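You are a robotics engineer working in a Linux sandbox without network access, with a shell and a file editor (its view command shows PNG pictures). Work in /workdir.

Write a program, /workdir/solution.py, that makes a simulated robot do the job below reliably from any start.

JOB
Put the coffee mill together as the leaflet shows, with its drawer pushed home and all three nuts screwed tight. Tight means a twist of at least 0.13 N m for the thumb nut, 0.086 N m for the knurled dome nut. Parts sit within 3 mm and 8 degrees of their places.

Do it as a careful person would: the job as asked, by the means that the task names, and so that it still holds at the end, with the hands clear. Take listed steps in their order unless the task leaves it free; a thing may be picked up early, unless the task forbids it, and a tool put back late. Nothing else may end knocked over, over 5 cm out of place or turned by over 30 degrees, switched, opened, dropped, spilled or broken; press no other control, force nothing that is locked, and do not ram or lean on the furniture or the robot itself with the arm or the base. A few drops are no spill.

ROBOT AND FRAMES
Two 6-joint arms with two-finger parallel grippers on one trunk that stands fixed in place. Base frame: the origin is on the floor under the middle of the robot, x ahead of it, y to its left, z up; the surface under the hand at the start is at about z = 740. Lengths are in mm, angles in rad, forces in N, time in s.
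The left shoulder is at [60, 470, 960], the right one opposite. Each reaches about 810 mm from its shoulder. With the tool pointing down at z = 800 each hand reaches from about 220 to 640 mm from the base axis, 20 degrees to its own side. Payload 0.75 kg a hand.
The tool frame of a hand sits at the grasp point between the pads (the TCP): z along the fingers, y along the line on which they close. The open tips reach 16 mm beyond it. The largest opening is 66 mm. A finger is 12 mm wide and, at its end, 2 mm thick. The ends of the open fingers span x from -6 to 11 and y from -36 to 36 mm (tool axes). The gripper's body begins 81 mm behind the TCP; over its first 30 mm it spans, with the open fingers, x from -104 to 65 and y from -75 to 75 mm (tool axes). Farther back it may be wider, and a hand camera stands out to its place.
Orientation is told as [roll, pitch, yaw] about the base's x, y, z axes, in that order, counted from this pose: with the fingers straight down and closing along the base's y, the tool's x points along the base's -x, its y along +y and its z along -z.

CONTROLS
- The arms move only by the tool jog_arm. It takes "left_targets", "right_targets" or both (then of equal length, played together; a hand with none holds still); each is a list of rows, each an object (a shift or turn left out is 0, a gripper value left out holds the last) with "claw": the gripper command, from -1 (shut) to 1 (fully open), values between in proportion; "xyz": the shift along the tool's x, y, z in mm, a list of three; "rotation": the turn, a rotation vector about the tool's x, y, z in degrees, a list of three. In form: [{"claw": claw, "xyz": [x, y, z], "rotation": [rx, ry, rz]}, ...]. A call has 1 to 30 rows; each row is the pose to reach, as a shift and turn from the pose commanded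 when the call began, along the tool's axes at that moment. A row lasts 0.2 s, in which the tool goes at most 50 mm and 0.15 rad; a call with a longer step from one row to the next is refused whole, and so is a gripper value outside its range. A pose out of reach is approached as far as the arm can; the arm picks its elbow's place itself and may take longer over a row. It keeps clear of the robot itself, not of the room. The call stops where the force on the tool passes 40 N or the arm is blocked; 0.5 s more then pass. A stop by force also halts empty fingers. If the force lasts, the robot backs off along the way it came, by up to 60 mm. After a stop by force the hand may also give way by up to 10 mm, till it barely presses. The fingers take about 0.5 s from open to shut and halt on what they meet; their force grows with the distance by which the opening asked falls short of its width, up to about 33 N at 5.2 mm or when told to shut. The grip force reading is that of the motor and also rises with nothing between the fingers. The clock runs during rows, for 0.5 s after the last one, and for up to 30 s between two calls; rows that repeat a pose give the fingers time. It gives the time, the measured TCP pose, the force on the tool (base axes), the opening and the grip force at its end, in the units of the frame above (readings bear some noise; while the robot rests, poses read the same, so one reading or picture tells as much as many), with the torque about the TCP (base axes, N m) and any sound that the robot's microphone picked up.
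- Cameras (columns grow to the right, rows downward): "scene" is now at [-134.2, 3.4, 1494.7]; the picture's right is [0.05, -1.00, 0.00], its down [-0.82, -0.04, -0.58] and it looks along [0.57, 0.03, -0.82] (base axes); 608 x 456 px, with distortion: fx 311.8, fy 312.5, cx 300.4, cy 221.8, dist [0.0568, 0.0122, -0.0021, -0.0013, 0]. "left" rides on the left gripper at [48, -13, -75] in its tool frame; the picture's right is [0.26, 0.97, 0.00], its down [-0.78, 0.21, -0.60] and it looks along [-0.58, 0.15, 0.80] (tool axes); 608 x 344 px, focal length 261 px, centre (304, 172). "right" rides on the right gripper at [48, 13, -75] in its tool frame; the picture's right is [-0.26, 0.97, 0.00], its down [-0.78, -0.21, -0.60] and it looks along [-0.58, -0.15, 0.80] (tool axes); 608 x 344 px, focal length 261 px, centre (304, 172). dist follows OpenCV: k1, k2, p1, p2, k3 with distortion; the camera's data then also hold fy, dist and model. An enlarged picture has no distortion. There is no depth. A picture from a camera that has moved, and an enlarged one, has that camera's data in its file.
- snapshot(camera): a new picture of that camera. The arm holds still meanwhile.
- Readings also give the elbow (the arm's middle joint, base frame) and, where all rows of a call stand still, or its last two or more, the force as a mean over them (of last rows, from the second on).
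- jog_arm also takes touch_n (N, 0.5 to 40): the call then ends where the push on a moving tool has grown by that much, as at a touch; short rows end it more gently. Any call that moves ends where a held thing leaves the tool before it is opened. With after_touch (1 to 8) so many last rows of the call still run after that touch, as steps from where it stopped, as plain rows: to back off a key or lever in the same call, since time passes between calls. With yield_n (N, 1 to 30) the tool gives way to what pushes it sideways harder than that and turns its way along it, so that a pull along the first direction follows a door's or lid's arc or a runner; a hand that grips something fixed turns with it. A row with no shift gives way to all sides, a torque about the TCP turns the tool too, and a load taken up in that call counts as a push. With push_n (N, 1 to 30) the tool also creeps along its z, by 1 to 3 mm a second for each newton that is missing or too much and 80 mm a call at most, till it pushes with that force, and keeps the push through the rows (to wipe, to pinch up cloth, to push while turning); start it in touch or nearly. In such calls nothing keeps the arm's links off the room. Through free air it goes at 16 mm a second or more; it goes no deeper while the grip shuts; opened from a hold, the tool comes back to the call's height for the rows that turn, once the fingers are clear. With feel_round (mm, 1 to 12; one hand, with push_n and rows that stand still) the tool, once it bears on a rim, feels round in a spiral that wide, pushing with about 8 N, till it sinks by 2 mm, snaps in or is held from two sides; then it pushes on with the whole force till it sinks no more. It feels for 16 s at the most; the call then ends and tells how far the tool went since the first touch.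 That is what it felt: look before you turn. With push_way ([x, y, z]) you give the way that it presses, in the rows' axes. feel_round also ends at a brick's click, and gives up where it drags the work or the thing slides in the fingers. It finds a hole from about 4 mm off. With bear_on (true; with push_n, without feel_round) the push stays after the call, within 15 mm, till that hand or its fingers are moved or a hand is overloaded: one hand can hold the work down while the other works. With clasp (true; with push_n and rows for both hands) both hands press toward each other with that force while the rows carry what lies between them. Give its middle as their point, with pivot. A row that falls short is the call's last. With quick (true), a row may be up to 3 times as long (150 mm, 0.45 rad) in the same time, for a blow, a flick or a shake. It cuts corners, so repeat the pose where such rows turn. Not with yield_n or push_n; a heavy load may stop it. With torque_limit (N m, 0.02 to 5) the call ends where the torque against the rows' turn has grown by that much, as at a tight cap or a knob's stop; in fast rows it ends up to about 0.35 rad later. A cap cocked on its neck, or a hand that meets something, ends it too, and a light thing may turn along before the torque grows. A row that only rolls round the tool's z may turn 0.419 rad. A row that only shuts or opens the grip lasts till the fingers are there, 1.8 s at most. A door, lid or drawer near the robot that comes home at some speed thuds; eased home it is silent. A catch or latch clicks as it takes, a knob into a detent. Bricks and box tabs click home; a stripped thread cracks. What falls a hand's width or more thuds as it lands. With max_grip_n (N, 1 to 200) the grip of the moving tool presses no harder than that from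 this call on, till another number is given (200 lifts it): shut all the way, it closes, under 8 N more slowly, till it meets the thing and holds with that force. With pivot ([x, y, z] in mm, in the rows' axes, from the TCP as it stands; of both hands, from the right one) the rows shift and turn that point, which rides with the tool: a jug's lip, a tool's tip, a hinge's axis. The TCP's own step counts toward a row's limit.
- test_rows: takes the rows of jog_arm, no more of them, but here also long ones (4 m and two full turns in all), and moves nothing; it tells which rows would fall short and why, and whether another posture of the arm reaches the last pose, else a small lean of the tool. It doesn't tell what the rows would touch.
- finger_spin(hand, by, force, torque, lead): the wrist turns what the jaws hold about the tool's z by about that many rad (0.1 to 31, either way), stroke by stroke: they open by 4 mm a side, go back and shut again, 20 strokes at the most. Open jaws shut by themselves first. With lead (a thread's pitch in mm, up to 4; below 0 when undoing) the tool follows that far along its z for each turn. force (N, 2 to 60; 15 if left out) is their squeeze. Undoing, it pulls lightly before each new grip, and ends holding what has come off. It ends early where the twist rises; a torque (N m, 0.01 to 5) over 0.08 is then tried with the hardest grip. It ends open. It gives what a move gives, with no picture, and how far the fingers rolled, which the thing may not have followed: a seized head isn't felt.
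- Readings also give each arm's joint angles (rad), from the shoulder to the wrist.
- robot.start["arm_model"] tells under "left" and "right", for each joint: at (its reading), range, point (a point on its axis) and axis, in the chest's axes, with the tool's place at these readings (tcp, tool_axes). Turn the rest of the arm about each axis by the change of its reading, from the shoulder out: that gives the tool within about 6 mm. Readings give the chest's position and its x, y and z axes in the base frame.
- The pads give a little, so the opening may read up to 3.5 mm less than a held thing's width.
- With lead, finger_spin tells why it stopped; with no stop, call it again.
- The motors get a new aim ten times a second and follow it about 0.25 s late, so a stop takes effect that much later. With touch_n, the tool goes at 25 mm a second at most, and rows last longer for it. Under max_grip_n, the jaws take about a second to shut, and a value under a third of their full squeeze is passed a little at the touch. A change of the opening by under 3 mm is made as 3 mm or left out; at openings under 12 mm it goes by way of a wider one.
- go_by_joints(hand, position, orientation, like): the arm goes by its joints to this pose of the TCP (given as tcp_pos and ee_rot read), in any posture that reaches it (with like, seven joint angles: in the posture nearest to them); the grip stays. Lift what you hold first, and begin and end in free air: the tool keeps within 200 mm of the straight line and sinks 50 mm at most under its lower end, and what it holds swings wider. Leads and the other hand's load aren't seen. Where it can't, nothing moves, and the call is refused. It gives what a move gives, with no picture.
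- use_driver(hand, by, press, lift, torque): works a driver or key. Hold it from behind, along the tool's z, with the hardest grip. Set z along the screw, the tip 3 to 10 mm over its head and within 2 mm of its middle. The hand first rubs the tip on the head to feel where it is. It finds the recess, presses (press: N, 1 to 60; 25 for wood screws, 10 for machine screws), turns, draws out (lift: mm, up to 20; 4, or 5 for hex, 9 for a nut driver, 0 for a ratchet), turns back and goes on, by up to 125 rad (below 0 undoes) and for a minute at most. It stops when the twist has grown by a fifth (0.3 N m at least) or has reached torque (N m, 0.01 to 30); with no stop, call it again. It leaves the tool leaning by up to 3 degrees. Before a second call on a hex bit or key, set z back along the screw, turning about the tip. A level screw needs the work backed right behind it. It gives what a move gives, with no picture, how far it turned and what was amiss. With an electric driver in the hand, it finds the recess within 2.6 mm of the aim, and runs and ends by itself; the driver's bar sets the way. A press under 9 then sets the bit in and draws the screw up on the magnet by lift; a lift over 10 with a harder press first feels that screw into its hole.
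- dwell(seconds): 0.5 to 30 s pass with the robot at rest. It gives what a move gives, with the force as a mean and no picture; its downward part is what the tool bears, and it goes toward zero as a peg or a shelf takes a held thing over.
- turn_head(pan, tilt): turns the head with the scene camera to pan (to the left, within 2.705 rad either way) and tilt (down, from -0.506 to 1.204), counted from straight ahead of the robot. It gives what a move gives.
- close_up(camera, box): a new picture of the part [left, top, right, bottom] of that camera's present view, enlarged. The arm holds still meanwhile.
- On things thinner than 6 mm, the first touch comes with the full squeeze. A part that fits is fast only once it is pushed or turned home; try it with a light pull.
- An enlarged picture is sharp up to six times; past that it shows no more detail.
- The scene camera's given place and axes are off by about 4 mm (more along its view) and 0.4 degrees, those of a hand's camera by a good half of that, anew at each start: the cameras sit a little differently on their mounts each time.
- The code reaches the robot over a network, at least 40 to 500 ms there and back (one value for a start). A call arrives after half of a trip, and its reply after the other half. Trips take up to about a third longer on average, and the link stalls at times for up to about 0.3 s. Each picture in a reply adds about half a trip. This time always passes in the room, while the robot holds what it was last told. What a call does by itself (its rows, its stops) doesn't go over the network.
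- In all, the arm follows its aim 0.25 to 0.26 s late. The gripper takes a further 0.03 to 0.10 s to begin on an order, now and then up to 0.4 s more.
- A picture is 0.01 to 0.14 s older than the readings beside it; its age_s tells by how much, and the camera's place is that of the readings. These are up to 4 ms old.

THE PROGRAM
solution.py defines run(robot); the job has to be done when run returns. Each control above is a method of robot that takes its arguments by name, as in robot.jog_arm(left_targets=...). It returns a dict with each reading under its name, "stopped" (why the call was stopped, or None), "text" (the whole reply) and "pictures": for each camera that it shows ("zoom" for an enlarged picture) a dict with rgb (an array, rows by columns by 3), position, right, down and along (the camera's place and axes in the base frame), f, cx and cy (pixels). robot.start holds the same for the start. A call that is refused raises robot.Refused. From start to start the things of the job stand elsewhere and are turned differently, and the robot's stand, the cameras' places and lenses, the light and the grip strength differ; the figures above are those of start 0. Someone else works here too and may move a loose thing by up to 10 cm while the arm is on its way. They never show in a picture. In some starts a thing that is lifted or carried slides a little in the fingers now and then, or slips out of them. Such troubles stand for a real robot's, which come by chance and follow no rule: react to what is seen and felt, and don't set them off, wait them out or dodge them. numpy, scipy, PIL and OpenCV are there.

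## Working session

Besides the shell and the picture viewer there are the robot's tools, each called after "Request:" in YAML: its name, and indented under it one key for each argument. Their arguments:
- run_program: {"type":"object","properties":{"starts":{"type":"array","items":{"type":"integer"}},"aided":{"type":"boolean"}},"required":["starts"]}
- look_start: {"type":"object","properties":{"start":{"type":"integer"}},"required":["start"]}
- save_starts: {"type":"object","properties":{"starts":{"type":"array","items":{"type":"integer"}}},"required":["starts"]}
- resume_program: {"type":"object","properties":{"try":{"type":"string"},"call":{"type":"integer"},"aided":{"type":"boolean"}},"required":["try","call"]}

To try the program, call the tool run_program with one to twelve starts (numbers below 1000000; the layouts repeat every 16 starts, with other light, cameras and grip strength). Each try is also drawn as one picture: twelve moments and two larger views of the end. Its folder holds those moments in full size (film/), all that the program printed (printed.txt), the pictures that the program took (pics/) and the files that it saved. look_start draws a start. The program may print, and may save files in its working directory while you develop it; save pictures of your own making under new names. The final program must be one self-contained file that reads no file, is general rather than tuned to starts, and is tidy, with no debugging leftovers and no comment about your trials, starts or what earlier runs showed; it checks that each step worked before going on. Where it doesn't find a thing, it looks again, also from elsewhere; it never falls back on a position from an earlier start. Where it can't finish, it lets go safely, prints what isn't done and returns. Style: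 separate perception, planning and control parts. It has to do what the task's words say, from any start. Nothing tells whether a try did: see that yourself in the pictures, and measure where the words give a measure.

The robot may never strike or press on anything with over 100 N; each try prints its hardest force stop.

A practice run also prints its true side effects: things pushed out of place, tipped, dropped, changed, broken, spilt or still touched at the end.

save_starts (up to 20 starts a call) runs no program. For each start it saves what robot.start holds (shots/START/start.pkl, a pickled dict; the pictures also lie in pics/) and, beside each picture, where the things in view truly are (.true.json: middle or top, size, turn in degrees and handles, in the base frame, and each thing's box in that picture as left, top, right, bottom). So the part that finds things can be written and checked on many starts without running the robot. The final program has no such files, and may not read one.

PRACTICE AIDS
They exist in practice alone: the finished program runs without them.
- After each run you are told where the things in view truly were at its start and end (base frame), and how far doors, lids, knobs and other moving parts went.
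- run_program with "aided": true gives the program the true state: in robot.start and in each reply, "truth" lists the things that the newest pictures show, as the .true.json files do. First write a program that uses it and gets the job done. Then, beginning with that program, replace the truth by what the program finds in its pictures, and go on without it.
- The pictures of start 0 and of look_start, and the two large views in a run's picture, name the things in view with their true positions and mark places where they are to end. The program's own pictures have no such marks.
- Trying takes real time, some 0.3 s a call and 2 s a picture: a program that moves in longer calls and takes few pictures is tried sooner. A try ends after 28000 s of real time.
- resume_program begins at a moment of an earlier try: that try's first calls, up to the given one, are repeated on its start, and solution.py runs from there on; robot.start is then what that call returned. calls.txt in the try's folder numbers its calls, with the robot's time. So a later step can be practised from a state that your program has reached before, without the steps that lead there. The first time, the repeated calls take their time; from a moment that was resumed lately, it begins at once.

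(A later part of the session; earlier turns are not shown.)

Request:
run_program:
  starts: [0,2,3,4,5,8,10,12,13,14,15,17]
  aided: true

```text
start 0: the program ran to its end; ended at 588 s after 329 calls; force stops 0; side effects: none; picture: runs/036_start0/film.png
truly, at the start (base frame, mm): coffee mill box middle [440.0, 120.0, 791.0], turned -164.0 degrees; mill drawer middle [534.0, 431.0, 768.0], turned 68.0 degrees; ring burr middle [410.0, 258.0, 759.0], turned 86.0 degrees; burr spindle middle [613.0, 280.0, 804.0], turned -93.0 degrees; mill hopper middle [613.0, -136.0, 776.0], turned 80.0 degrees; mill crank middle [460.0, -106.0, 768.0], turned -90.0 degrees; thumb nut middle [428.0, -28.0, 758.0], turned -35.0 degrees; thumb nut middle [525.0, -39.0, 758.0], turned -108.0 degrees; knurled dome nut middle [492.0, -208.0, 760.0], turned 148.0 degrees; hopper board middle [545.0, -105.0, 745.0], turned -90.0 degrees
truly, at the end (base frame, mm): coffee mill box middle [309.0, -79.0, 791.0], turned -179.0 degrees; mill drawer middle [308.0, -50.0, 769.0], turned -179.0 degrees; ring burr middle [309.0, -78.0, 827.0], turned -59.0 degrees; burr spindle middle [308.0, -79.0, 855.0], turned -103.0 degrees; mill hopper middle [308.0, -79.0, 853.0], turned -134.0 degrees; mill crank middle [276.0, -49.0, 899.0], turned 137.0 degrees; thumb nut middle [258.0, -132.0, 845.0], turned 160.0 degrees; thumb nut middle [360.0, -26.0, 845.0], turned -19.0 degrees; knurled dome nut middle [307.0, -78.0, 913.0], turned -118.0 degrees; hopper board middle [545.0, -105.0, 745.0], turned -90.0 degrees; burr board middle [546.0, 328.0, 752.0], turned -93.0 degrees
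The coffee mill is laid together

start 2: the program ran to its end; ended at 502 s after 329 calls; force stops 0; side effects: none; picture: runs/036_start2/film.png
truly, at the start (base frame, mm): coffee mill box middle [460.0, 105.0, 791.0], turned 0.0 degrees; mill drawer middle [437.0, 384.0, 769.0], turned 115.0 degrees; ring burr middle [507.0, 274.0, 762.0], turned 12.0 degrees; burr spindle middle [614.0, 284.0, 804.0], turned -94.0 degrees; mill hopper middle [605.0, -105.0, 776.0], turned -90.0 degrees; mill crank middle [383.0, -143.0, 758.0], turned 39.0 degrees; thumb nut middle [468.0, -72.0, 758.0], turned 45.0 degrees; thumb nut middle [520.0, -105.0, 758.0], turned 90.0 degrees; knurled dome nut middle [436.0, -226.0, 750.0], turned 101.0 degrees; hopper board middle [545.0, -105.0, 745.0], turned -90.0 degrees; burr board middle [548.0, 334.0, 752.0], turned -94.0 degrees
truly, at the end (base frame, mm): coffee mill box middle [307.0, -30.0, 791.0], turned -175.0 degrees; mill drawer middle [304.0, -1.0, 769.0], turned -175.0 degrees; ring burr middle [308.0, -30.0, 827.0], turned 5.0 degrees; burr spindle middle [306.0, -29.0, 855.0], turned -160.0 degrees; mill hopper middle [307.0, -29.0, 853.0], turned -130.0 degrees; mill crank middle [273.0, -1.0, 899.0], turned 140.0 degrees; thumb nut middle [260.0, -86.0, 845.0], turned -141.0 degrees; thumb nut middle [354.0, 27.0, 845.0], turned 119.0 degrees; knurled dome nut middle [306.0, -28.0, 913.0], turned 91.0 degrees; hopper board middle [551.0, -106.0, 745.0], turned -88.0 degrees; burr board middle [547.0, 334.0, 752.0], turned -94.0 degrees
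Could not put on the hopper: the hopper has slipped out of the fingers.
The coffee mill is laid together

start 3: the program ran to its end; ended at 599 s after 344 calls; force stops 0; side effects: none; picture: runs/036_start3/film.png
truly, at the start (base frame, mm): coffee mill box middle [525.0, 71.0, 791.0], turned -107.0 degrees; mill drawer middle [575.0, 379.0, 768.0], turned -166.0 degrees; ring burr middle [483.0, 277.0, 762.0], turned 82.0 degrees; burr spindle middle [627.0, 228.0, 804.0], turned -91.0 degrees; mill hopper middle [605.0, -155.0, 776.0], turned -90.0 degrees; mill crank middle [451.0, -287.0, 764.0], turned 133.0 degrees; thumb nut middle [567.0, -283.0, 748.0], turned -24.0 degrees; thumb nut middle [492.0, -134.0, 758.0], turned 150.0 degrees; knurled dome nut middle [473.0, -180.0, 760.0], turned 147.0 degrees; hopper board middle [545.0, -155.0, 745.0], turned -90.0 degrees
truly, at the end (base frame, mm): coffee mill box middle [304.0, -80.0, 791.0], turned 179.0 degrees; mill drawer middle [305.0, -51.0, 769.0], turned 179.0 degrees; ring burr middle [305.0, -80.0, 827.0], turned -61.0 degrees; burr spindle middle [304.0, -79.0, 855.0], turned -120.0 degrees; mill hopper middle [304.0, -79.0, 853.0], turned -136.0 degrees; mill crank middle [282.0, -40.0, 899.0], turned 121.0 degrees; thumb nut middle [357.0, -28.0, 845.0], turned -24.0 degrees; thumb nut middle [252.0, -131.0, 845.0], turned -171.0 degrees; knurled dome nut middle [303.0, -77.0, 913.0], turned -53.0 degrees; hopper board middle [545.0, -155.0, 745.0], turned -90.0 degrees; burr board middle [557.0, 274.0, 752.0], turned -91.0 degrees
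Could not put on the first thumb nut: the thumb nut is not where it was.
The coffee mill is laid together

start 4: the program ran to its end; ended at 497 s after 323 calls; force stops 0; side effects: none; picture: runs/036_start4/film.png
truly, at the start (base frame, mm): coffee mill box middle [525.0, 17.0, 791.0], turned -79.0 degrees; mill drawer middle [474.0, 335.0, 767.0], turned -109.0 degrees; ring burr middle [447.0, 147.0, 762.0], turned 16.0 degrees; burr spindle middle [620.0, 181.0, 804.0], turned -89.0 degrees; mill hopper middle [621.0, -198.0, 776.0], turned -89.0 degrees; mill crank middle [433.0, -246.0, 768.0], turned -46.0 degrees; thumb nut middle [442.0, -136.0, 758.0], turned -4.0 degrees; thumb nut middle [533.0, -209.0, 758.0], turned -153.0 degrees; knurled dome nut middle [445.0, -335.0, 750.0], turned -177.0 degrees; burr board middle [549.0, 224.0, 752.0], turned -89.0 degrees; hopper board middle [561.0, -199.0, 745.0], turned -89.0 degrees
truly, at the end (base frame, mm): coffee mill box middle [297.0, -98.0, 791.0], turned -178.0 degrees; mill drawer middle [296.0, -69.0, 769.0], turned -178.0 degrees; ring burr middle [298.0, -98.0, 827.0], turned -119.0 degrees; burr spindle middle [297.0, -97.0, 855.0], turned -119.0 degrees; mill hopper middle [297.0, -96.0, 853.0], turned -133.0 degrees; mill crank middle [274.0, -59.0, 899.0], turned 122.0 degrees; thumb nut middle [247.0, -151.0, 845.0], turned 146.0 degrees; thumb nut middle [348.0, -44.0, 845.0], turned -141.0 degrees; knurled dome nut middle [297.0, -95.0, 913.0], turned -73.0 degrees; burr board middle [549.0, 224.0, 752.0], turned -89.0 degrees; hopper board middle [561.0, -199.0, 745.0], turned -89.0 degrees
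The coffee mill is laid together

start 5: the program ran to its end; ended at 423 s after 305 calls; force stops 0; side effects: none; picture: runs/036_start5/film.png
truly, at the start (base frame, mm): coffee mill box middle [487.0, 61.0, 791.0], turned -94.0 degrees; mill drawer middle [477.0, 384.0, 767.0], turned -156.0 degrees; ring burr middle [460.0, 189.0, 762.0], turned 163.0 degrees; burr spindle middle [615.0, 230.0, 804.0], turned -90.0 degrees; mill hopper middle [622.0, -267.0, 775.0], turned 92.0 degrees; mill crank middle [501.0, -297.0, 758.0], turned 144.0 degrees; thumb nut middle [443.0, -150.0, 758.0], turned 40.0 degrees; thumb nut middle [522.0, -66.0, 758.0], turned -99.0 degrees; knurled dome nut middle [369.0, -194.0, 750.0], turned -111.0 degrees; hopper board middle [545.0, -155.0, 745.0], turned -90.0 degrees; burr board middle [545.0, 275.0, 752.0], turned -90.0 degrees
truly, at the end (base frame, mm): coffee mill box middle [312.0, -61.0, 791.0], turned -179.0 degrees; mill drawer middle [311.0, -32.0, 769.0], turned -179.0 degrees; ring burr middle [312.0, -61.0, 827.0], turned 61.0 degrees; burr spindle middle [312.0, -60.0, 855.0], turned -134.0 degrees; mill hopper middle [312.0, -60.0, 853.0], turned -134.0 degrees; mill crank middle [300.0, -18.0, 899.0], turned 106.0 degrees; thumb nut middle [262.0, -114.0, 845.0], turned 172.0 degrees; thumb nut middle [363.0, -8.0, 845.0], turned -87.0 degrees; knurled dome nut middle [312.0, -59.0, 913.0], turned -171.0 degrees; burr board middle [545.0, 275.0, 752.0], turned -90.0 degrees; hopper board middle [545.0, -155.0, 745.0], turned -90.0 degrees
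Could not put on the second thumb nut: the thumb nut is not where it was.
The coffee mill is laid together

start 8: the program ran to its end; ended at 407 s after 302 calls; force stops 0; side effects: none; picture: runs/036_start8/film.png
truly, at the start (base frame, mm): coffee mill box middle [459.0, 16.0, 791.0], turned -114.0 degrees; mill drawer middle [536.0, 329.0, 769.0], turned -148.0 degrees; ring burr middle [570.0, 181.0, 762.0], turned -36.0 degrees; burr spindle middle [636.0, 201.0, 804.0], turned -84.0 degrees; mill hopper middle [644.0, -262.0, 776.0], turned 2.0 degrees; mill crank middle [408.0, -277.0, 765.0], turned 59.0 degrees; thumb nut middle [475.0, -126.0, 758.0], turned -129.0 degrees; thumb nut middle [521.0, -141.0, 758.0], turned -173.0 degrees; knurled dome nut middle [496.0, -332.0, 750.0], turned 156.0 degrees; hopper board middle [545.0, -205.0, 745.0], turned -90.0 degrees
truly, at the end (base frame, mm): coffee mill box middle [307.0, -83.0, 791.0], turned -179.0 degrees; mill drawer middle [306.0, -54.0, 769.0], turned -179.0 degrees; ring burr middle [307.0, -84.0, 827.0], turned -119.0 degrees; burr spindle middle [307.0, -82.0, 855.0], turned -134.0 degrees; mill hopper middle [308.0, -82.0, 853.0], turned 46.0 degrees; mill crank middle [296.0, -40.0, 899.0], turned 106.0 degrees; thumb nut middle [256.0, -136.0, 845.0], turned -67.0 degrees; thumb nut middle [358.0, -30.0, 845.0], turned -142.0 degrees; knurled dome nut middle [308.0, -81.0, 913.0], turned 158.0 degrees; burr board middle [562.0, 239.0, 752.0], turned -84.0 degrees; hopper board middle [545.0, -205.0, 745.0], turned -90.0 degrees
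The coffee mill is laid together

start 10: the program ran to its end; ended at 552 s after 344 calls; force stops 0; side effects: none; picture: runs/036_start10/film.png
truly, at the start (base frame, mm): coffee mill box middle [500.0, -48.0, 791.0], turned -84.0 degrees; mill drawer middle [572.0, 105.0, 769.0], turned -174.0 degrees; ring burr middle [431.0, 248.0, 759.0], turned -111.0 degrees; burr spindle middle [629.0, 126.0, 804.0], turned -88.0 degrees; mill hopper middle [635.0, -346.0, 776.0], turned 139.0 degrees; mill crank middle [440.0, -290.0, 768.0], turned 94.0 degrees; thumb nut middle [520.0, -195.0, 758.0], turned 90.0 degrees; thumb nut middle [520.0, -255.0, 758.0], turned 90.0 degrees; knurled dome nut middle [460.0, -373.0, 750.0], turned 100.0 degrees; burr board middle [558.0, 168.0, 752.0], turned -88.0 degrees; hopper board middle [545.0, -255.0, 745.0], turned -90.0 degrees
truly, at the end (base frame, mm): coffee mill box middle [295.0, -70.0, 791.0], turned -178.0 degrees; mill drawer middle [294.0, -41.0, 769.0], turned -178.0 degrees; ring burr middle [295.0, -70.0, 827.0], turned -59.0 degrees; burr spindle middle [294.0, -69.0, 855.0], turned -90.0 degrees; mill hopper middle [294.0, -69.0, 853.0], turned 47.0 degrees; mill crank middle [256.0, -47.0, 899.0], turned 151.0 degrees; thumb nut middle [245.0, -123.0, 845.0], turned 124.0 degrees; thumb nut middle [345.0, -16.0, 845.0], turned 152.0 degrees; knurled dome nut middle [293.0, -68.0, 913.0], turned 160.0 degrees; burr board middle [557.0, 168.0, 752.0], turned -88.0 degrees; hopper board middle [545.0, -255.0, 745.0], turned -90.0 degrees
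The coffee mill is laid together

start 12: the program ran to its end; ended at 476 s after 348 calls; force stops 0; side effects: none; picture: runs/036_start12/film.png
truly, at the start (base frame, mm): coffee mill box middle [493.0, -76.0, 791.0], turned -106.0 degrees; mill drawer middle [521.0, 239.0, 769.0], turned 70.0 degrees; ring burr middle [630.0, 224.0, 762.0], turned 157.0 degrees; burr spindle middle [641.0, 94.0, 804.0], turned -90.0 degrees; mill hopper middle [620.0, -355.0, 776.0], turned 3.0 degrees; mill crank middle [460.0, -306.0, 768.0], turned -90.0 degrees; thumb nut middle [480.0, -231.0, 758.0], turned -88.0 degrees; thumb nut middle [527.0, -236.0, 758.0], turned 117.0 degrees; knurled dome nut middle [377.0, -333.0, 750.0], turned 105.0 degrees; burr board middle [571.0, 138.0, 752.0], turned -90.0 degrees; hopper board middle [545.0, -305.0, 745.0], turned -90.0 degrees
truly, at the end (base frame, mm): coffee mill box middle [298.0, -74.0, 791.0], turned -176.0 degrees; mill drawer middle [296.0, -45.0, 769.0], turned -176.0 degrees; ring burr middle [298.0, -74.0, 827.0], turned 124.0 degrees; burr spindle middle [297.0, -74.0, 855.0], turned -102.0 degrees; mill hopper middle [297.0, -74.0, 853.0], turned -131.0 degrees; mill crank middle [264.0, -44.0, 899.0], turned 138.0 degrees; thumb nut middle [249.0, -130.0, 845.0], turned -49.0 degrees; thumb nut middle [346.0, -19.0, 845.0], turned 134.0 degrees; knurled dome nut middle [296.0, -73.0, 913.0], turned 133.0 degrees; burr board middle [571.0, 138.0, 752.0], turned -90.0 degrees; hopper board middle [545.0, -305.0, 745.0], turned -90.0 degrees
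truly, parts that move: light switch rocker turns from -7 (shut) to 7 (open) degrees: -7 at the start, -7 to -7 on the way, -7 at the end
The coffee mill is laid together

start 13: the program ran to its end; ended at 606 s after 459 calls; force stops 1, the hardest at 40 N; side effects: none; picture: runs/036_start13/film.png
truly, at the start (base frame, mm): coffee mill box middle [439.0, 14.0, 791.0], turned -64.0 degrees; mill drawer middle [590.0, 280.0, 769.0], turned 63.0 degrees; ring burr middle [446.0, 158.0, 762.0], turned 74.0 degrees; burr spindle middle [615.0, 180.0, 804.0], turned -90.0 degrees; mill hopper middle [605.0, -205.0, 776.0], turned -90.0 degrees; mill crank middle [390.0, -278.0, 764.0], turned -1.0 degrees; thumb nut middle [460.0, -139.0, 758.0], turned -5.0 degrees; thumb nut middle [520.0, -205.0, 758.0], turned 90.0 degrees; knurled dome nut middle [475.0, -255.0, 760.0], turned 70.0 degrees; burr board middle [545.0, 225.0, 752.0], turned -90.0 degrees; hopper board middle [545.0, -205.0, 745.0], turned -90.0 degrees
truly, at the end (base frame, mm): coffee mill box middle [302.0, -85.0, 791.0], turned -174.0 degrees; mill drawer middle [298.0, -57.0, 769.0], turned -174.0 degrees; ring burr middle [302.0, -86.0, 827.0], turned -54.0 degrees; burr spindle middle [302.0, -84.0, 855.0], turned -132.0 degrees; mill hopper middle [302.0, -84.0, 853.0], turned -129.0 degrees; mill crank middle [289.0, -42.0, 899.0], turned 108.0 degrees; thumb nut middle [255.0, -142.0, 845.0], turned 178.0 degrees; thumb nut middle [348.0, -29.0, 845.0], turned 132.0 degrees; knurled dome nut middle [302.0, -83.0, 913.0], turned -17.0 degrees; burr board middle [545.0, 225.0, 752.0], turned -90.0 degrees; hopper board middle [546.0, -206.0, 745.0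], turned -90.0 degrees
Could not put on the dome nut: the dome nut is not where it was.
The coffee mill is laid together

start 14: the program ran to its end; ended at 463 s after 336 calls; force stops 0; side effects: none; picture: runs/036_start14/film.png
truly, at the start (base frame, mm): coffee mill box middle [480.0, 1.0, 791.0], turned 100.0 degrees; mill drawer middle [493.0, 314.0, 769.0], turned -112.0 degrees; ring burr middle [623.0, 293.0, 762.0], turned 159.0 degrees; burr spindle middle [620.0, 186.0, 804.0], turned -82.0 degrees; mill hopper middle [605.0, -205.0, 776.0], turned -90.0 degrees; mill crank middle [561.0, -326.0, 758.0], turned 179.0 degrees; thumb nut middle [432.0, -131.0, 758.0], turned 68.0 degrees; thumb nut middle [512.0, -189.0, 758.0], turned 23.0 degrees; knurled dome nut middle [414.0, -312.0, 750.0], turned -75.0 degrees; burr board middle [544.0, 221.0, 752.0], turned -82.0 degrees; hopper board middle [545.0, -205.0, 745.0], turned -90.0 degrees
truly, at the end (base frame, mm): coffee mill box middle [296.0, -74.0, 791.0], turned -179.0 degrees; mill drawer middle [295.0, -45.0, 769.0], turned -179.0 degrees; ring burr middle [296.0, -73.0, 827.0], turned 61.0 degrees; burr spindle middle [295.0, -73.0, 855.0], turned -120.0 degrees; mill hopper middle [296.0, -73.0, 853.0], turned -134.0 degrees; mill crank middle [274.0, -35.0, 899.0], turned 120.0 degrees; thumb nut middle [245.0, -126.0, 845.0], turned -142.0 degrees; thumb nut middle [347.0, -21.0, 845.0], turned 49.0 degrees; knurled dome nut middle [295.0, -71.0, 913.0], turned -15.0 degrees; burr board middle [543.0, 221.0, 752.0], turned -82.0 degrees; hopper board middle [545.0, -205.0, 745.0], turned -90.0 degrees
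The coffee mill is laid together

start 15: the program ran to its end; ended at 470 s after 346 calls; force stops 0; side effects: none; picture: runs/036_start15/film.png
truly, at the start (base frame, mm): coffee mill box middle [521.0, -46.0, 791.0], turned -81.0 degrees; mill drawer middle [498.0, 248.0, 769.0], turned 162.0 degrees; ring burr middle [405.0, 142.0, 758.0], turned 163.0 degrees; burr spindle middle [611.0, 117.0, 804.0], turned -95.0 degrees; mill hopper middle [605.0, -255.0, 776.0], turned -90.0 degrees; mill crank middle [460.0, -256.0, 768.0], turned -90.0 degrees; thumb nut middle [525.0, -167.0, 758.0], turned 162.0 degrees; thumb nut middle [533.0, -216.0, 758.0], turned 41.0 degrees; knurled dome nut middle [485.0, -381.0, 750.0], turned 93.0 degrees; hopper board middle [545.0, -255.0, 745.0], turned -90.0 degrees; burr board middle [545.0, 168.0, 752.0], turned -95.0 degrees
truly, at the end (base frame, mm): coffee mill box middle [293.0, -73.0, 791.0], turned -178.0 degrees; mill drawer middle [291.0, -44.0, 769.0], turned -178.0 degrees; ring burr middle [293.0, -74.0, 827.0], turned 62.0 degrees; burr spindle middle [293.0, -73.0, 855.0], turned -103.0 degrees; mill hopper middle [293.0, -72.0, 853.0], turned -133.0 degrees; mill crank middle [261.0, -42.0, 898.0], turned 137.0 degrees; thumb nut middle [243.0, -128.0, 845.0], turned -5.0 degrees; thumb nut middle [343.0, -19.0, 845.0], turned 83.0 degrees; knurled dome nut middle [292.0, -71.0, 913.0], turned 154.0 degrees; burr board middle [545.0, 168.0, 752.0], turned -95.0 degrees; hopper board middle [545.0, -255.0, 745.0], turned -90.0 degrees
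Could not put on the first thumb nut: the thumb nut has slipped out of the fingers.
The coffee mill is laid together

start 17: the program ran to its end; ended at 604 s after 416 calls; force stops 0; side effects: mill top is still touched; picture: runs/036_start17/film.png
truly, at the start (base frame, mm): coffee mill box middle [585.0, 14.0, 791.0], turned 80.0 degrees; mill drawer middle [500.0, 296.0, 769.0], turned 143.0 degrees; ring burr middle [492.0, 176.0, 762.0], turned -5.0 degrees; burr spindle middle [667.0, 184.0, 804.0], turned -90.0 degrees; mill hopper middle [655.0, -205.0, 776.0], turned -90.0 degrees; mill crank middle [423.0, -264.0, 758.0], turned 24.0 degrees; thumb nut middle [553.0, -165.0, 758.0], turned -104.0 degrees; thumb nut middle [494.0, -156.0, 758.0], turned 69.0 degrees; knurled dome nut middle [576.0, -355.0, 750.0], turned -166.0 degrees; hopper board middle [595.0, -205.0, 745.0], turned -90.0 degrees
truly, at the end (base frame, mm): coffee mill box middle [297.0, -83.0, 791.0], turned 175.0 degrees; mill drawer middle [299.0, -54.0, 769.0], turned 175.0 degrees; ring burr middle [297.0, -83.0, 827.0], turned -5.0 degrees; burr spindle middle [295.0, -78.0, 868.0], turned -105.0 degrees; mill hopper middle [295.0, -79.0, 857.0], turned -140.0 degrees; mill crank middle [259.0, -40.0, 901.0], turned 137.0 degrees; thumb nut middle [353.0, -36.0, 845.0], turned -78.0 degrees; thumb nut middle [240.0, -130.0, 847.0], turned 91.0 degrees; knurled dome nut middle [296.0, -84.0, 931.0], turned 78.0 degrees; hopper board middle [595.0, -205.0, 745.0], turned -90.0 degrees
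Could not put on the dome nut: the box is not where it was.
Could not put on the dome nut: the box is not where it was.
Could not put on the dome nut: the box is not where it was.
Could not put on the dome nut: the box is not where it was.
Not done: put on the dome nut, see that the drawer is still home
```

```bash
cd /workdir; for s in 0 2 3 4 5 8 10 12 13 14 15 17; do echo "== $s"; grep "PICK\|PUT\|SLID\|BLOCKED\|TROUBLE\|MISSED\|SOUND\|Could\|STOP" runs/036_start$s/log.txt | cut -c1-330 | sed 's/box \[[^;]*; //' | awk '/PICK/{printf "%s; ", substr($0,6); next} {print "\n" $0}' | grep -v '^$'; echo; done | cut -c1-330
```

```text
== 0
drawer left 16 1.6; ring left 33 6.7; spindle left 25 1.9; hopper right 30 4.7; thumb nut right 25 3.6; thumb nut right 25 3.5; crank right 5 3.0; dome nut right 5 0.7; 

== 2
drawer left 13 0.9; ring left 14 5.3; spindle left 20 1.5; hopper right 31 5.5; 
  STOP 153 jog_arm stopped in row 6 (right hand): the held thing left the tool; the commanded pose is now the measured one
Could not put on the hopper: the hopper has slipped out of the fingers.
  TROUBLE call 154 drawer [304, -1, 769] y-175.0 t0; burr [308, -30, 827] y5.0 t0; spindle [307, -30, 855] y-160.0 t0; hopper [592, -106, 776] y-94.0 t0; crank [383, -143, 758] y39.0 t0; thumb [468, -72, 758] y45.0 t0; thumb [520, -105, 758] y90.0 t0; dome [436, -226, 750] y101.0 t0; leaflet [802,
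hopper right 31 5.1; thumb nut right 15 1.3; thumb nut right 10 3.7; crank right 13 4.6; dome nut right 5 1.9; 

== 3
drawer left 26 0.5; ring left 25 6.4; spindle left 25 2.2; hopper right 30 3.3; thumb nut right 10 0.9; 
Could not put on the first thumb nut: the thumb nut is not where it was.
  TROUBLE call 206 drawer [305, -51, 769] y179.0 t0; burr [305, -80, 827] y-61.0 t0; spindle [304, -80, 855] y-119.0 t0; hopper [304, -80, 853] y-136.0 t0; crank [451, -287, 764] y133.0 t9; thumb [567, -283, 748] y-24.0 t0; thumb [564, -168, 758] y155.0 t0; dome [473, -180, 760] y147.0 t0; leaflet 
thumb nut right 15 1.5; thumb nut right 10 1.1; crank right 10 1.8; dome nut right 0 0.3; 

== 4
drawer left 17 2.3; 
  BLOCKED drawer (2.867716817908058, 99.00177660517423)
ring left 26 6.8; spindle left 30 3.1; hopper right 26 3.1; 
  BLOCKED hopper 15.7
thumb nut right 0 0.6; thumb nut right 5 0.9; crank right 8 1.9; dome nut right 5 0.9; 

== 5
drawer left 24 0.5; ring left 15 6.1; spindle left 25 1.8; hopper right 21 2.6; thumb nut right 5 0.6; thumb nut right 20 3.7; 
Could not put on the second thumb nut: the thumb nut is not where it was.
  TROUBLE call 199 drawer [311, -32, 769] y-179.0 t0; burr [312, -61, 827] y61.0 t0; spindle [312, -61, 855] y-133.0 t0; hopper [312, -61, 853] y-134.0 t0; crank [501, -297, 758] y144.0 t0; thumb [261, -114, 845] y172.0 t0; thumb [554, -131, 758] y-106.0 t0; dome [369, -194, 750] y-111.0 t0; leafl
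thumb nut right 10 2.9; crank right 1 1.7; dome nut right 15 1.1; 

== 8
drawer left 15 0.5; ring left 25 6.5; spindle left 30 2.6; hopper right 30 6.1; thumb nut right 10 0.8; thumb nut right 10 1.4; crank right 12 2.1; dome nut right 5 0.5; 

== 10
drawer left 30 16.1; 
PUT drawer [300. 240. 740.] 120 0 10.562108274103394
drawer left 15 0.5; ring left 23 6.2; 
  BLOCKED ring 11.3
  BLOCKED ring 11.3
spindle left 30 3.0; hopper right 20 2.2; thumb nut right 5 0.7; thumb nut right 5 0.8; crank right 1 2.2; dome nut right 10 1.3; 

== 12
drawer left 12 10.7; 
PUT drawer [330. 240. 740.] 0 0 10.638918843696798
drawer left 15 0.5; ring left 25 6.7; spindle left 35 5.2; hopper right 15 4.0; thumb nut right 0 0.6; thumb nut right 5 0.9; crank right 2 2.0; crank right 5 2.2; dome nut right 0 0.5; 

== 13
drawer left 10 11.2; 
PUT drawer [290.  90. 740.] 90 0 10.860736287007091
  SLID [-1.64  0.05 -5.57 -0.06  4.21  0.36] 0.5223126466685936 0.687345768681867
drawer left 15 0.4; ring left 26 6.4; spindle left 25 2.5; hopper right 25 2.6; thumb nut right 5 0.7; 
  BLOCKED thumb nut 5.8
  BLOCKED thumb nut 5.8
thumb nut right 5 0.9; 
  BLOCKED thumb nut 5.8
  BLOCKED thumb nut 5.8
  BLOCKED thumb nut 5.8
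crank right 4 2.0; 
  STOP 319 jog_arm stopped in row 3 (right hand): the force on the tool passed its limit at 40 N (the readings are from after the stop); the commanded pose is now the measured one
  BLOCKED crank 11.4
  BLOCKED crank 11.4
dome nut right 5 0.7; 
Could not put on the dome nut: the dome nut is not where it was.
  TROUBLE call 378 drawer [298, -57, 769] y-174.0 t0; burr [303, -86, 827] y-54.0 t0; spindle [302, -84, 855] y-133.0 t2; hopper [302, -84, 853] y-129.0 t0; crank [290, -42, 899] y107.0 t8; thumb [255, -142, 845] y178.0 t0; thumb [348, -29, 845] y132.0 t0; dome [570, -251, 760] y70.0 t0; leaflet [
dome nut right 10 1.0; 
  SLID [ -2.63  -2.53  -6.65 -14.6    8.72   0.43] 0.1279183089528597 0.20567907651515865
  BLOCKED dome nut 5.4
  BLOCKED dome nut 5.4
  SLID [  2.36  -1.94   2.38 -10.35 -12.82   0.71] 0.5323167205308509 0.6167241318566206
  BLOCKED dome nut 5.4

== 14
drawer left 20 2.2; ring left 25 6.3; spindle left 30 2.4; hopper right 25 2.7; thumb nut right 0 0.6; thumb nut right 5 1.0; 
  BLOCKED thumb nut 5.8
crank right 5 12.9; 
PUT crank [ 320. -229.  740.] -90 0 11.873347197220715
crank right 5 1.9; dome nut right 0 0.4; 

== 15
drawer left 15 0.5; ring left 38 6.2; spindle left 30 3.3; 
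  BLOCKED spindle 14.0
hopper right 20 2.2; thumb nut right 10 1.0; 
  STOP 216 jog_arm stopped in row 5 (right hand): the held thing left the tool; the commanded pose is now the measured one
Could not put on the first thumb nut: the thumb nut has slipped out of the fingers.
  TROUBLE call 217 drawer [291, -45, 769] y-178.0 t0; burr [293, -74, 827] y62.0 t0; spindle [292, -74, 855] y-101.0 t0; hopper [293, -73, 853] y-132.0 t0; crank [460, -256, 768] y-90.0 t0; thumb [525, -167, 758] y175.0 t0; thumb [533, -216, 758] y41.0 t0; dome [485, -381, 750] y93.0 t0; leaflet [
thumb nut right 10 1.0; thumb nut right 10 1.0; crank right 1 2.0; dome nut right 5 1.2; 

== 17
drawer left 15 0.5; ring left 25 6.4; spindle left 30 3.9; 
  BLOCKED spindle 14.0
hopper right 30 3.8; thumb nut right 10 0.8; thumb nut right 10 1.9; crank right 0 1.9; crank right 4 2.1; dome nut right 10 1.3; dome nut right 10 1.4; 
Could not put on the dome nut: the box is not where it was.
  TROUBLE call 386 drawer [299, -54, 769] y175.0 t0; burr [297, -83, 827] y-5.0 t0; spindle [295, -78, 868] y-105.0 t14; hopper [295, -79, 857] y-140.0 t8; crank [259, -40, 901] y137.0 t20; thumb [353, -36, 845] y-78.0 t0; thumb [240, -130, 847] y91.0 t6; dome [290, -80, 937] y64.0 t41
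Could not put on the dome nut: the box is not where it was.
  TROUBLE call 396 drawer [299, -54, 769] y175.0 t0; burr [297, -83, 827] y-5.0 t0; spindle [295, -78, 868] y-105.0 t14; hopper [295, -79, 857] y-140.0 t8; crank [259, -40, 901] y137.0 t20; thumb [353, -36, 845] y-78.0 t0; thumb [240, -130, 847] y91.0 t6; dome [295, -85, 932] y78.0 t42
Could not put on the dome nut: the box is not where it was.
  TROUBLE call 406 drawer [299, -54, 769] y175.0 t0; burr [297, -83, 827] y-5.0 t0; spindle [295, -78, 868] y-105.0 t14; hopper [295, -79, 857] y-140.0 t8; crank [259, -40, 901] y137.0 t20; thumb [353, -36, 845] y-78.0 t0; thumb [240, -130, 847] y91.0 t6; dome [294, -84, 933] y78.0 t41
Could not put on the dome nut: the box is not where it was.
  TROUBLE call 416 drawer [299, -54, 769] y175.0 t0; burr [297, -83, 827] y-5.0 t0; spindle [295, -78, 868] y-105.0 t14; hopper [295, -79, 857] y-140.0 t8; crank [259, -40, 901] y137.0 t20; thumb [353, -36, 845] y-78.0 t0; thumb [240, -130, 847] y91.0 t6; dome [296, -85, 931] y78.0 t42
```

```bash
cd /workdir; awk '/PICK spindle/{p=1} /DONE put on the hopper/{p=0} p' runs/036_start17/log.txt | cut -c1-120
```

```text
PICK spindle left 30 3.9
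  [39] spindle 0.58 n171 [ 5.5 -2.   1.2  0.5 -0.2 -3.2]
  [40] spindle 0.56 n203 [-0.2  0.4 -0.6  0.1  0.1 -1.2]
  opening 9.0 [ 0.47 -0.05 -0.3   0.41 -0.25 -0.22] 25.5
  [41] spindle 0.58 n159 [ 0.4 -0.5 -0.1 -0.2  0.1 -1.1]
  held [-0.14 -0.42 -0.13  0.8   0.02  0.49] 9.0
  [42] spindle 0.52 n153 [-0.1  0.3 -0.4  0.6  0.6 -1.2]
  [43] box 0.68 n155 [-2.2 -0.5  0.2 -0.2  0.3  0. ]
  feed 32.0 [ 0.4 31. ] [-0.3  1.2  3.2]
  [44] spindle 0.51 n152 [ 0.1 -0.1 -0.  -0.  -0.1 -0.4]
  [45] box 0.59 n207 [-0.4  0.2 -0.6  0.2  0.2  0.1]
  feed 29.1 [ 2.1 25.6] [-3.3 13.  -1.1]
  feed 25.6 [ 0.7 25.5] [-4.6 13.  -0.2]
  feed 23.0 [ 0.6 24.2] [-3.7 10.3 -0.5]
  feed 21.7 [ 0.3 21.7] [-3.3  8.9  0. ]
  feed 19.2 [ 1.1 20.2] [-2.   6.7  1.6]
  feed 20.2 [ 1.2 20.1] [-1.2  6.4  1. ]
  [46] spindle 0.55 n142 [-1.6  1.4 -0.1  1.3  1.7  0.3]
  [47] box 0.63 n208 [-0.4 -0.2  0.1 -0.   0.1 -0.3]
  feed 17.4 [ 2.8 17. ] [  5.4 -14.6  -2.8]
  feed 16.5 [ 1.8 17.7] [ 3.3 -8.8 -4. ]
  feed 16.5 [ 0.6 16. ] [-2.1 11.7  0.8]
  feed 13.5 [ 0.4 13.5] [-2.2 12.6  0.8]
  feed 11.0 [ 1.6 13.2] [-2.1 12.   3. ]
  feed 13.2 [ 1.8 13.2] [-1.   5.7  0.6]
  feed 13.2 [ 0.2 13.2] [-2.9 11.9  0.4]
  feed 10.7 [ 0.3 13.2] [-2.  10.9  2.5]
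  feed 10.7 [ 1.  13.4] [-2.5 10.   4.3]
  feed 10.9 [ 1.9 13.4] [-2.   9.5  3.5]
  BLOCKED spindle 14.0
  feed 22.0 [ 2.5 21.9] [  3.7 -14.4  -4.6]
  [48] spindle 0.55 n140 [-0.3  0.3  0.1  0.8  0.5  1.3]
  [49] box 0.62 n186 [-0.5 -0.2  0.1 -0.   0.1 -0.1]
  feed 19.4 [ 1.3 20.6] [  3.1 -14.7  -4. ]
  feed 18.1 [ 1.  17.4] [  4.5 -14.   -2.8]
  feed 16.5 [ 1.8 16. ] [-3.6 12.5 -0.1]
  feed 16.0 [ 1.5 16.5] [-3.3 11.4 -0.9]
  feed 16.5 [ 2.1 16.9] [ 0.1  3.8 -0.3]
  feed 16.5 [ 1.5 15.6] [-3.  11.4 -1.2]
  feed 15.6 [ 1.1 15.7] [-3.2  9.7  0.9]
  feed 15.7 [ 0.2 16.1] [-1.6  5.3  0.7]
  feed 13.6 [ 0.6 14.1] [-2.8  8.9  0.6]
  feed 11.6 [ 0.9 13.2] [-2.   7.4  1.6]
  feed 10.7 [ 1.3 12.9] [-1.   2.3  5.1]
  feed 10.4 [0.6 8.6] [-1.   2.2  2.1]
  [50] spindle 0.60 n115 [-0.8  1.3  0.2  1.3  0.7  1.1]
  [51] box 0.61 n180 [-0.7  0.5 -0.   0.  -0.   0. ]
  seen [ 1.3 -0.5] [ 1.1 -2.4  4.4]
  [52] box 0.63 n235 [ 0.4 -0.5  0.1 -0.1  0.  -0.2]
  [53] spindle 0.56 n106 [-0.   0.4 -0.5  0.2 -0.3  0.1]
  CHECK spindle [ 0.06 -0.42 -0.46 -0.23  0.24  0.12] 0.56
DONE put in the spindle t=254
== SAVED t05 call 166
PICK hopper right 30 3.8
  [54] hopper 0.62 n803 [ 3.   3.8  3.4  0.5  0.1 -0.2]
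  [55] hopper 0.63 n737 [ 0.6 -0.9  0.5 -0.3 -0.   0.1]
  opening 21.6 [-0.19  0.25 -0.92  0.05  0.58 -0.03] 25.1
  [56] hopper 0.60 n524 [ 0.8 -0.1 -0.1 -0.  -0.1 -0.2]
  held [ 1.87  0.1   0.04 -0.15  0.7   0.13] 21.4
  [57] hopper 0.62 n446 [ 0.1  0.1 -0.1  0.  -0.4  0.2]
  [58] box 0.71 n50 [ 2.6  2.8 -0.4 -0.1  0.1  0.9]
  [59] hopper 0.61 n447 [-0.1 -0.  -0.  -0.   0.1  0. ]
  [60] box 0.49 n51 [ 1.   3.2  0.   0.  -0.2  0.1]
  feed 48.5 [ 1.8 47.8] [ 0.8 -1.2  2.2]
  [61] hopper 0.61 n481 [ 0.   0.   0.   0.   0.  -0.1]
  [62] box 0.53 n39 [-0.7 -2.4 -0.1 -0.  -0.1 -0.3]
  feed 45.4 [ 0.4 44.1] [1.4 2.1 1.5]
  feed 41.6 [ 1.5 39.9] [1.  2.3 0.7]
  feed 39.9 [ 0.3 37.8] [1.8 4.7 0.6]
  feed 23.7 [ 1. 24.] [0.2 0.6 2. ]
  [63] hopper 0.60 n481 [-0.1  0.   0.  -0.   0.1 -0. ]
  [64] box 0.61 n82 [ 0.   0.2  0.1 -0.   0.1  0.3]
  feed 21.4 [ 0.5 19.1] [0.5 2.1 1.4]
  feed 16.6 [ 0.7 16.8] [0.5 0.  1.3]
  feed 14.3 [ 0.4 13.9] [-0.3 -3.3  0.1]
  feed 11.4 [ 0.5 12.3] [ 1.6 -0.4  0.9]
  [65] hopper 0.59 n448 [-0.1  0.   0.1  0.1  0.1 -0. ]
  [66] box 0.63 n118 [ 0.1 -0.1  0.   0.3  0.   0. ]
  seen [0.6 0.5] [0.8 3.3 6.4]
  [67] box 0.57 n256 [ 0.1  0.6 -0.4  0.   0.2  0.1]
  [68] hopper 0.65 n427 [-0.5 -1.1  0.3 -0.4 -0.  -0.4]
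  CHECK hopper [ 0.49  1.09  0.27  0.4   0.02 -0.42] 0.65
```

```bash
cd /workdir; for s in 17 12 13; do echo == $s; awk '/PICK crank/{p=1} /DONE put on the crank/{p=0} p' runs/036_start$s/log.txt | cut -c1-120; done; grep -h "CHECK crank" runs/036*/log.txt
```

```text
== 17
PICK crank right 0 1.9
  [91] crank 0.53 n209 [-0.   1.2  0.8  0.5  0.1  0.1]
  [92] crank 0.57 n260 [ 0.3  0.   0.7 -0.5 -0.  -0.2]
  opening 19.8 [ 0.2   0.59 -0.97 -0.    0.02 -0.46] 25.4
  [93] crank 0.64 n247 [ 0.3  0.2  0.  -0.1  0.2  0.2]
  held [-0.02  0.04 -0.82  0.    0.09 -0.55] 19.8
  [94] crank 0.47 n202 [-0.   0.1 -0.1  0.4  0.   0.3]
  [95] box 0.56 n293 [ 0.9 -1.3 -0.2 -0.1 -0.2 -0. ]
  feed 30.2 [ 0.8 29.5] [-4.4 -5.6  0. ]
  [96] crank 0.46 n227 [ 0.   0.2 -0.1  0.2 -0.2  0. ]
  [97] box 0.52 n248 [ 0.3  0.6 -0.3  0.  -0.  -0.1]
  feed 27.3 [ 2.4 28.7] [1.5 2.6 2.6]
  feed 26.2 [ 0.9 25.8] [1.2 2.1 2.8]
  feed 24.7 [ 0.8 22.6] [-1.1 -1.9  1.5]
  feed 22.9 [ 0.8 22.1] [-1.1 -1.7  1.9]
  feed 22.9 [ 0.6 22.1] [-0.4 -1.6  1.7]
  feed 19.6 [ 0.9 17.9] [-0.8 -0.8  2.1]
  feed 17.9 [ 0.8 17.8] [ 0.  -1.2  1.2]
  [98] crank 0.45 n225 [ 0.1 -0.2  0.3 -0.2 -0.2  0. ]
  [99] box 0.53 n241 [ 0.1 -0.4 -0.2 -0.   0.   0.1]
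  feed 15.8 [ 2.4 17.2] [-1.7  0.3  3.1]
  feed 14.7 [ 1.5 13.9] [-0.3  2.9  2.1]
  feed 13.9 [ 1.1 12.8] [1.5 3.5 2.2]
  feed 12.8 [ 1.2 12.6] [-3.5 -3.7  0.7]
  feed 12.6 [ 0.1 11.7] [0.8 3.4 1. ]
  feed 9.2 [ 1.4 11.5] [-0.6  0.   3. ]
  feed 11.5 [0.2 9.3] [1.6 3.4 1.9]
  feed 6.8 [1.1 4.6] [-3.5 -5.  -0.1]
  [100] crank 0.43 n212 [ 0.1 -0.3  0.6 -0.4 -0.3 -0.1]
  [101] box 0.46 n239 [-0.4  0.1  0.2 -0.1  0.  -0.1]
  seen [1.1 0.6] [ 0.5 -0.2  3.2]
  [102] box 0.57 n287 [ 0.2 -0.1 -0.3 -0.  -0.1  0.1]
  [103] crank 0.43 n144 [ 2.  -2.  -0.8 -2.6 -1.9  0. ]
  CHECK crank [-0.35  0.77  4.42  6.58  6.81 -0.37] 0.51
PICK crank right 4 2.1
  [104] crank 0.47 n196 [-0.8  0.6 -1.9  0.6  0.3  0.1]
  [105] crank 0.48 n252 [ 0.6  0.2  0.3  0.1  0.3 -0. ]
  opening 19.8 [ 0.1   0.04 -0.44  0.01  0.38 -0.09] 25.5
  [106] crank 0.45 n234 [-0.2  0.  -1.6  0.3  0.3 -0.1]
  held [-0.54  0.07  1.07  0.23 -0.36  0.2 ] 19.8
  [107] crank 0.47 n190 [-0.1  0.5 -0.7  0.7 -0.1 -0.1]
  [108] box 0.55 n288 [-0.1 -0.   0.3 -0.  -0.1 -0.1]
  feed 30.2 [ 0.7 29.9] [-2.6 -2.7  1.4]
  [109] crank 0.49 n209 [-0.   0.  -0.1  0.1 -0.1  0.1]
  [110] box 0.56 n209 [-0.5 -0.9 -0.2 -0.1  0.  -0.1]
  feed 27.5 [ 1.  28.4] [-0.1  1.1  2.8]
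  feed 25.9 [ 0.4 25.7] [-1.8 -1.1  1.8]
  feed 23.2 [ 1.7 21.1] [-4.8 -6.4 -1.4]
  feed 18.6 [ 0.7 20.2] [-0.7  1.7  2.2]
  feed 17.7 [ 0.4 16.5] [1.3 3.5 3. ]
  feed 16.5 [ 0.2 16.1] [1.7 1.3 1.8]
  [111] crank 0.45 n206 [-0.1  0.1 -0.2  0.1 -0.2 -0.1]
  [112] box 0.54 n222 [ 0.5 -0.   0.4 -0.  -0.  -0.1]
  feed 13.9 [ 1.  14.3] [-0.5 -0.1  3. ]
  feed 13.9 [ 0.3 13.6] [0.4 0.6 1.9]
  feed 11.1 [ 0.7 11.4] [-2.1 -4.3  1.2]
  feed 8.9 [ 1.  10.1] [1.  1.2 2. ]
  feed 7.6 [0.3 6.4] [1.8 2.5 2.1]
  [113] crank 0.44 n197 [ 0.2 -0.4  0.7 -0.5 -0.3 -0. ]
  [114] box 0.52 n229 [ 0.3  0.5  0.   0.1 -0.   0. ]
  seen [0.8 0.2] [0.5 0.6 2.2]
  [115] box 0.53 n286 [-0.3  0.1 -0.5 -0.1 -0.   0.2]
  [116] crank 0.52 n132 [-0.4  0.4  1.3 -6.1 -5.6  0.3]
  CHECK crank [ 0.42 -0.36  1.26  5.96  5.79  0.26] 0.52
== 12
PICK crank right 2 2.0
  [90] crank 0.58 n203 [ 0.9  0.3 -1.5  2.1 -0.9  1.4]
  [91] crank 0.61 n261 [-0.  -0.2  0.3 -0.1  0.3 -0.1]
  opening 20.0 [ 0.91 -0.49 -0.34 -0.02  0.03 -0.11] 23.1
  [92] crank 0.64 n238 [-0.   0.4  0.3  0.2  0.4 -0.4]
  held [ 0.56  0.02 -0.7   0.11  0.25  0.14] 20.0
  [93] crank 0.51 n192 [-0.  -0.   0.   0.   0.1  0.3]
  [94] box 0.59 n291 [ 0.8 -0.5 -0.8  0.1 -0.1 -0.4]
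  feed 30.2 [ 0.3 30.9] [ 7.4 11.1 -1.4]
  [95] crank 0.50 n217 [ 0.1 -0.1  0.2 -0.1 -0.2 -0.1]
  [96] box 0.59 n222 [-0.2  0.2  0.  -0.   0.  -0.1]
  feed 28.5 [ 0.4 28.7] [ 6.7 10.1  0.8]
  feed 26.2 [ 0.6 27.3] [ 4.5  6.6 -1.2]
  feed 24.8 [ 0.7 25.5] [7.  9.  0.3]
  feed 23.0 [ 1.2 20.1] [-0.6 -1.5  2.6]
  feed 17.6 [ 0.3 16.4] [0.7 1.3 2.6]
  feed 16.4 [ 0.6 14.9] [-1.  -2.6  0.4]
  [97] crank 0.45 n216 [ 0.1 -0.1  0.2 -0.2 -0.2 -0. ]
  [98] box 0.54 n235 [ 0.3  0.4  0.3  0.1 -0.1  0.1]
  feed 12.3 [ 0.7 13.1] [-0.4  0.5  2.9]
  feed 10.6 [ 0.3 10. ] [0.6 1.1 3.1]
  feed 7.5 [0.2 6.9] [2.7 3.8 3.2]
  [99] crank 0.47 n202 [ 0.1 -0.2  0.1 -0.3 -0.1  0. ]
  [100] box 0.54 n237 [-0.1 -0.1 -0.2 -0.   0.1 -0.2]
  seen [0.2 0.5] [-0.9 -2.1  5.2]
  [101] box 0.57 n296 [-0.1 -0.1 -0.1 -0.1 -0.2  0.1]
  [102] crank 0.39 n137 [ 1.3 -2.3 -1.2 -2.5 -3.2 -0.1]
  CHECK crank [-0.04  0.9   4.39  7.48  6.46  0.16] 0.49
PICK crank right 5 2.2
  [103] crank 0.52 n198 [-0.7  0.9 -2.3  0.8  0.5  0.2]
  [104] crank 0.48 n252 [ 0.4  0.  -0.5 -0.2  0.4  0.1]
  opening 20.0 [-0.59  1.37  0.48 -0.29  0.23  0.3 ] 23.5
  [105] crank 0.51 n238 [-0.2  0.  -0.2  0.4 -0.2 -0.4]
  held [ 1.24  0.02  0.54  0.79 -0.15  0.58] 20.0
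  [106] crank 0.51 n184 [-0.1  0.2 -0.3  0.3  0.   0.2]
  [107] box 0.55 n298 [ 0.2  0.1  0.4 -0.  -0.2 -0.2]
  feed 30.2 [ 1.1 29.6] [0.9 1.7 3. ]
  [108] crank 0.54 n203 [-0.   0.  -0.1  0.1 -0.1  0.2]
  [109] box 0.56 n213 [ 0.3 -0.1  0.1 -0.1 -0.  -0.1]
  feed 26.9 [ 0.5 27. ] [1.7 0.  2.9]
  feed 24.7 [ 0.6 24.2] [0.8 1.1 2.4]
  feed 21.7 [ 0.5 22.2] [1.2 1.5 2.7]
  feed 19.7 [ 2.2 18.4] [2.9 3.3 2.4]
  feed 18.4 [ 0.6 17. ] [2.3 4.  2.5]
  [110] crank 0.52 n201 [ 0.  -0.1  0.2 -0.1 -0.3 -0.1]
  [111] box 0.55 n217 [ 0.1 -0.1  0.1  0.   0.  -0. ]
  feed 14.6 [ 0.5 14.4] [-0.1 -1.4  1.4]
  feed 11.9 [ 0.7 12.9] [-0.7 -1.3  1.4]
  feed 10.4 [ 1.  10.4] [-1.7 -1.   2.5]
  feed 7.9 [0.5 6.3] [-2.8 -5.  -0.1]
  [112] crank 0.51 n191 [ 0.1 -0.  -0.   0.1 -0.3 -0. ]
  [113] box 0.55 n230 [-0.1  0.2  0.2  0.  -0.  -0.1]
  seen [0.9 0.4] [1.2 1.5 3.6]
  [114] box 0.58 n267 [-0.3  0.4 -0.2 -0.  -0.   0.4]
  [115] crank 0.42 n131 [ 2.1 -2.1 -1.5 -3.3 -2.  -0.4]
  CHECK crank [-1.99  2.2  -1.54  3.43  1.81 -0.41] 0.42
== 13
PICK crank right 4 2.0
  [100] crank 0.65 n202 [ 3.2 -4.2 -2.9  0.5  0.6  0.7]
  [101] crank 0.62 n259 [ 1.3  0.7 -0.6  0.1 -0.9  0.2]
  STOP 319 jog_arm stopped in row 3 (right hand): the force on the tool passed its limit at 40 N (the readings are from 
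  opening 19.7 [ 0.09 -0.1   3.15  0.01 -0.21  0.22] 25.0
  [102] crank 0.32 n255 [ 0.2 -0.7  0.3 -0.9  0.1 -0.1]
  held [-0.78 -0.01  3.32  0.1  -0.14  0.11] 19.8
  [103] crank 0.31 n197 [ 0.   0.7  0.1  0.3 -0.4 -0.4]
  [104] box 0.67 n248 [-4.1  1.9  0.2  0.3 -0.1  0.3]
  feed 30.2 [ 2.8 29.9] [1.  1.1 2.6]
  [105] crank 0.33 n229 [ 0.3  1.  -0.3  0.8 -0.6 -0.2]
  [106] box 0.64 n222 [ 0.1 -0.1  0.   0.  -0.1  0.1]
  feed 27.4 [ 0.8 26.7] [2.6 3.1 2. ]
  feed 24.7 [ 0.7 25.6] [-0.1  1.1  2.7]
  feed 23.1 [ 1. 23.] [0.7 1.5 3.1]
  feed 20.5 [ 2.  18.7] [3.7 3.6 2.8]
  feed 18.7 [ 0.2 18.2] [2.5 1.7 1.9]
  [107] crank 0.32 n232 [ 0.   0.7  0.   0.5 -0.7 -0.4]
  [108] box 0.64 n228 [ 0.3  0.3  0.1  0.  -0.  -0. ]
  feed 15.5 [ 0.9 16.7] [1.6 2.4 3.3]
  feed 14.2 [ 1.2 11.4] [ 0.3 -0.8  1.4]
  feed 12.1 [ 1.1 11. ] [-1.4 -2.5  3.7]
  feed 12.1 [ 0.8 11.6] [-3.9 -8.4 -0.9]
  feed 9.1 [ 1.2 11.5] [2.3 5.8 8. ]
  feed 11.5 [ 1.1 11.5] [3.2 6.  6.1]
  feed 11.5 [ 1.  11.5] [3.4 6.5 6.2]
  feed 11.5 [ 0.3 11.4] [-2.2 -4.6  2.9]
  BLOCKED crank 11.4
  feed 19.4 [ 0.5 20.1] [ 5.5 10.5 -0.8]
  [109] crank 0.36 n236 [ 1.4 -0.  -0.1  1.1  0.5  0.2]
  [110] box 0.60 n285 [-1.6  0.8 -0.3 -0.3  0.3  0.3]
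  feed 17.8 [ 1.  17.5] [ -5.6 -10.8  -1.4]
  feed 15.0 [ 0.5 15.5] [ -4.7 -10.7  -0.4]
  feed 13.9 [ 1.  15.2] [ 0.8 -0.9  4.2]
  feed 13.9 [ 1.2 12.7] [2.4 1.6 3.8]
  feed 12.7 [ 0.7 12.1] [-1.6 -4.1  1.4]
  feed 9.6 [ 0.4 11.2] [-2.  -3.6  4.7]
  feed 8.7 [ 0.3 11.1] [0.9 3.7 9.6]
  BLOCKED crank 11.4
  feed 18.8 [ 0.4 18.8] [ -8.9 -17.8  -1.4]
  [111] crank 0.41 n234 [ 1.  -0.4  0.5 -0.1 -0.7  0.6]
  [112] box 0.60 n182 [ 1.7 -1.8  0.6 -0.3 -0.2 -0. ]
  feed 16.3 [ 1.8 18. ] [-3.9 -6.7  1.8]
  feed 15.5 [ 1.4 16.6] [-0.5  2.   5. ]
  feed 14.1 [ 1.4 15.4] [0.  2.3 3.8]
  feed 13.9 [ 0.9 11. ] [-0.5 -2.6  3.3]
  feed 12.1 [ 1.  10.9] [0.9 3.  5.5]
  feed 12.1 [ 1.1 10.6] [-0.6 -3.   2. ]
  feed 12.1 [ 0.3 11.1] [ 5.8  9.6 -0.7]
  feed 8.6 [ 0.3 11.1] [ 7.4 11.5  0.6]
  feed 8.6 [ 0.3 11. ] [ 6.4 11.   2.1]
  feed 8.5 [ 0.4 11. ] [6.5 8.4 4.4]
  feed 8.5 [1.4 4.8] [-0.5 -2.1  2.9]
  [113] crank 0.48 n221 [ 0.6 -1.2  1.2 -3.4 -1.2  0.1]
  [114] box 0.56 n193 [ 0.1 -0.   0.2 -0.   0.1  0. ]
  seen [2.5 1.3] [ 0.6 -0.9  9.2]
  [115] box 0.66 n237 [ 0.3 -0.8 -0.2 -0.2 -0.   0. ]
  [116] crank 0.66 n145 [ 0.2  0.5  0.  -6.9 -1.8  1. ]
  CHECK crank [-0.24 -0.5   0.04  7.03  0.98  1.04] 0.66
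  CHECK crank [-1.63  1.49  0.05  2.15  3.3   1.93] 0.47
  CHECK crank [ 0.29 -0.22  0.92  5.08  6.57 -0.73] 0.55
  CHECK crank [-0.04  0.9   4.39  7.48  6.46  0.16] 0.49
  CHECK crank [-1.99  2.2  -1.54  3.43  1.81 -0.41] 0.42
  CHECK crank [-0.24 -0.5   0.04  7.03  0.98  1.04] 0.66
  CHECK crank [-1.39  2.95 -0.96  2.84  2.41  0.75] 0.51
  CHECK crank [ 0.44 -0.19  0.85  6.64  4.94 -0.28] 0.54
  CHECK crank [-0.35  0.77  4.42  6.58  6.81 -0.37] 0.51
  CHECK crank [ 0.42 -0.36  1.26  5.96  5.79  0.26] 0.52
  CHECK crank [ 0.56  0.06  1.08  7.31  4.26 -0.03] 0.58
  CHECK crank [-0.82  2.18 -1.38  2.42  2.23 -0.46] 0.5
  CHECK crank [ 0.07 -0.46  0.41  7.    3.47 -0.4 ] 0.59
  CHECK crank [-0.51  2.65 -1.04  3.95  1.68  0.06] 0.52
  CHECK crank [-0.04 -0.61 -0.34  7.11  0.72 -0.43] 0.6
```

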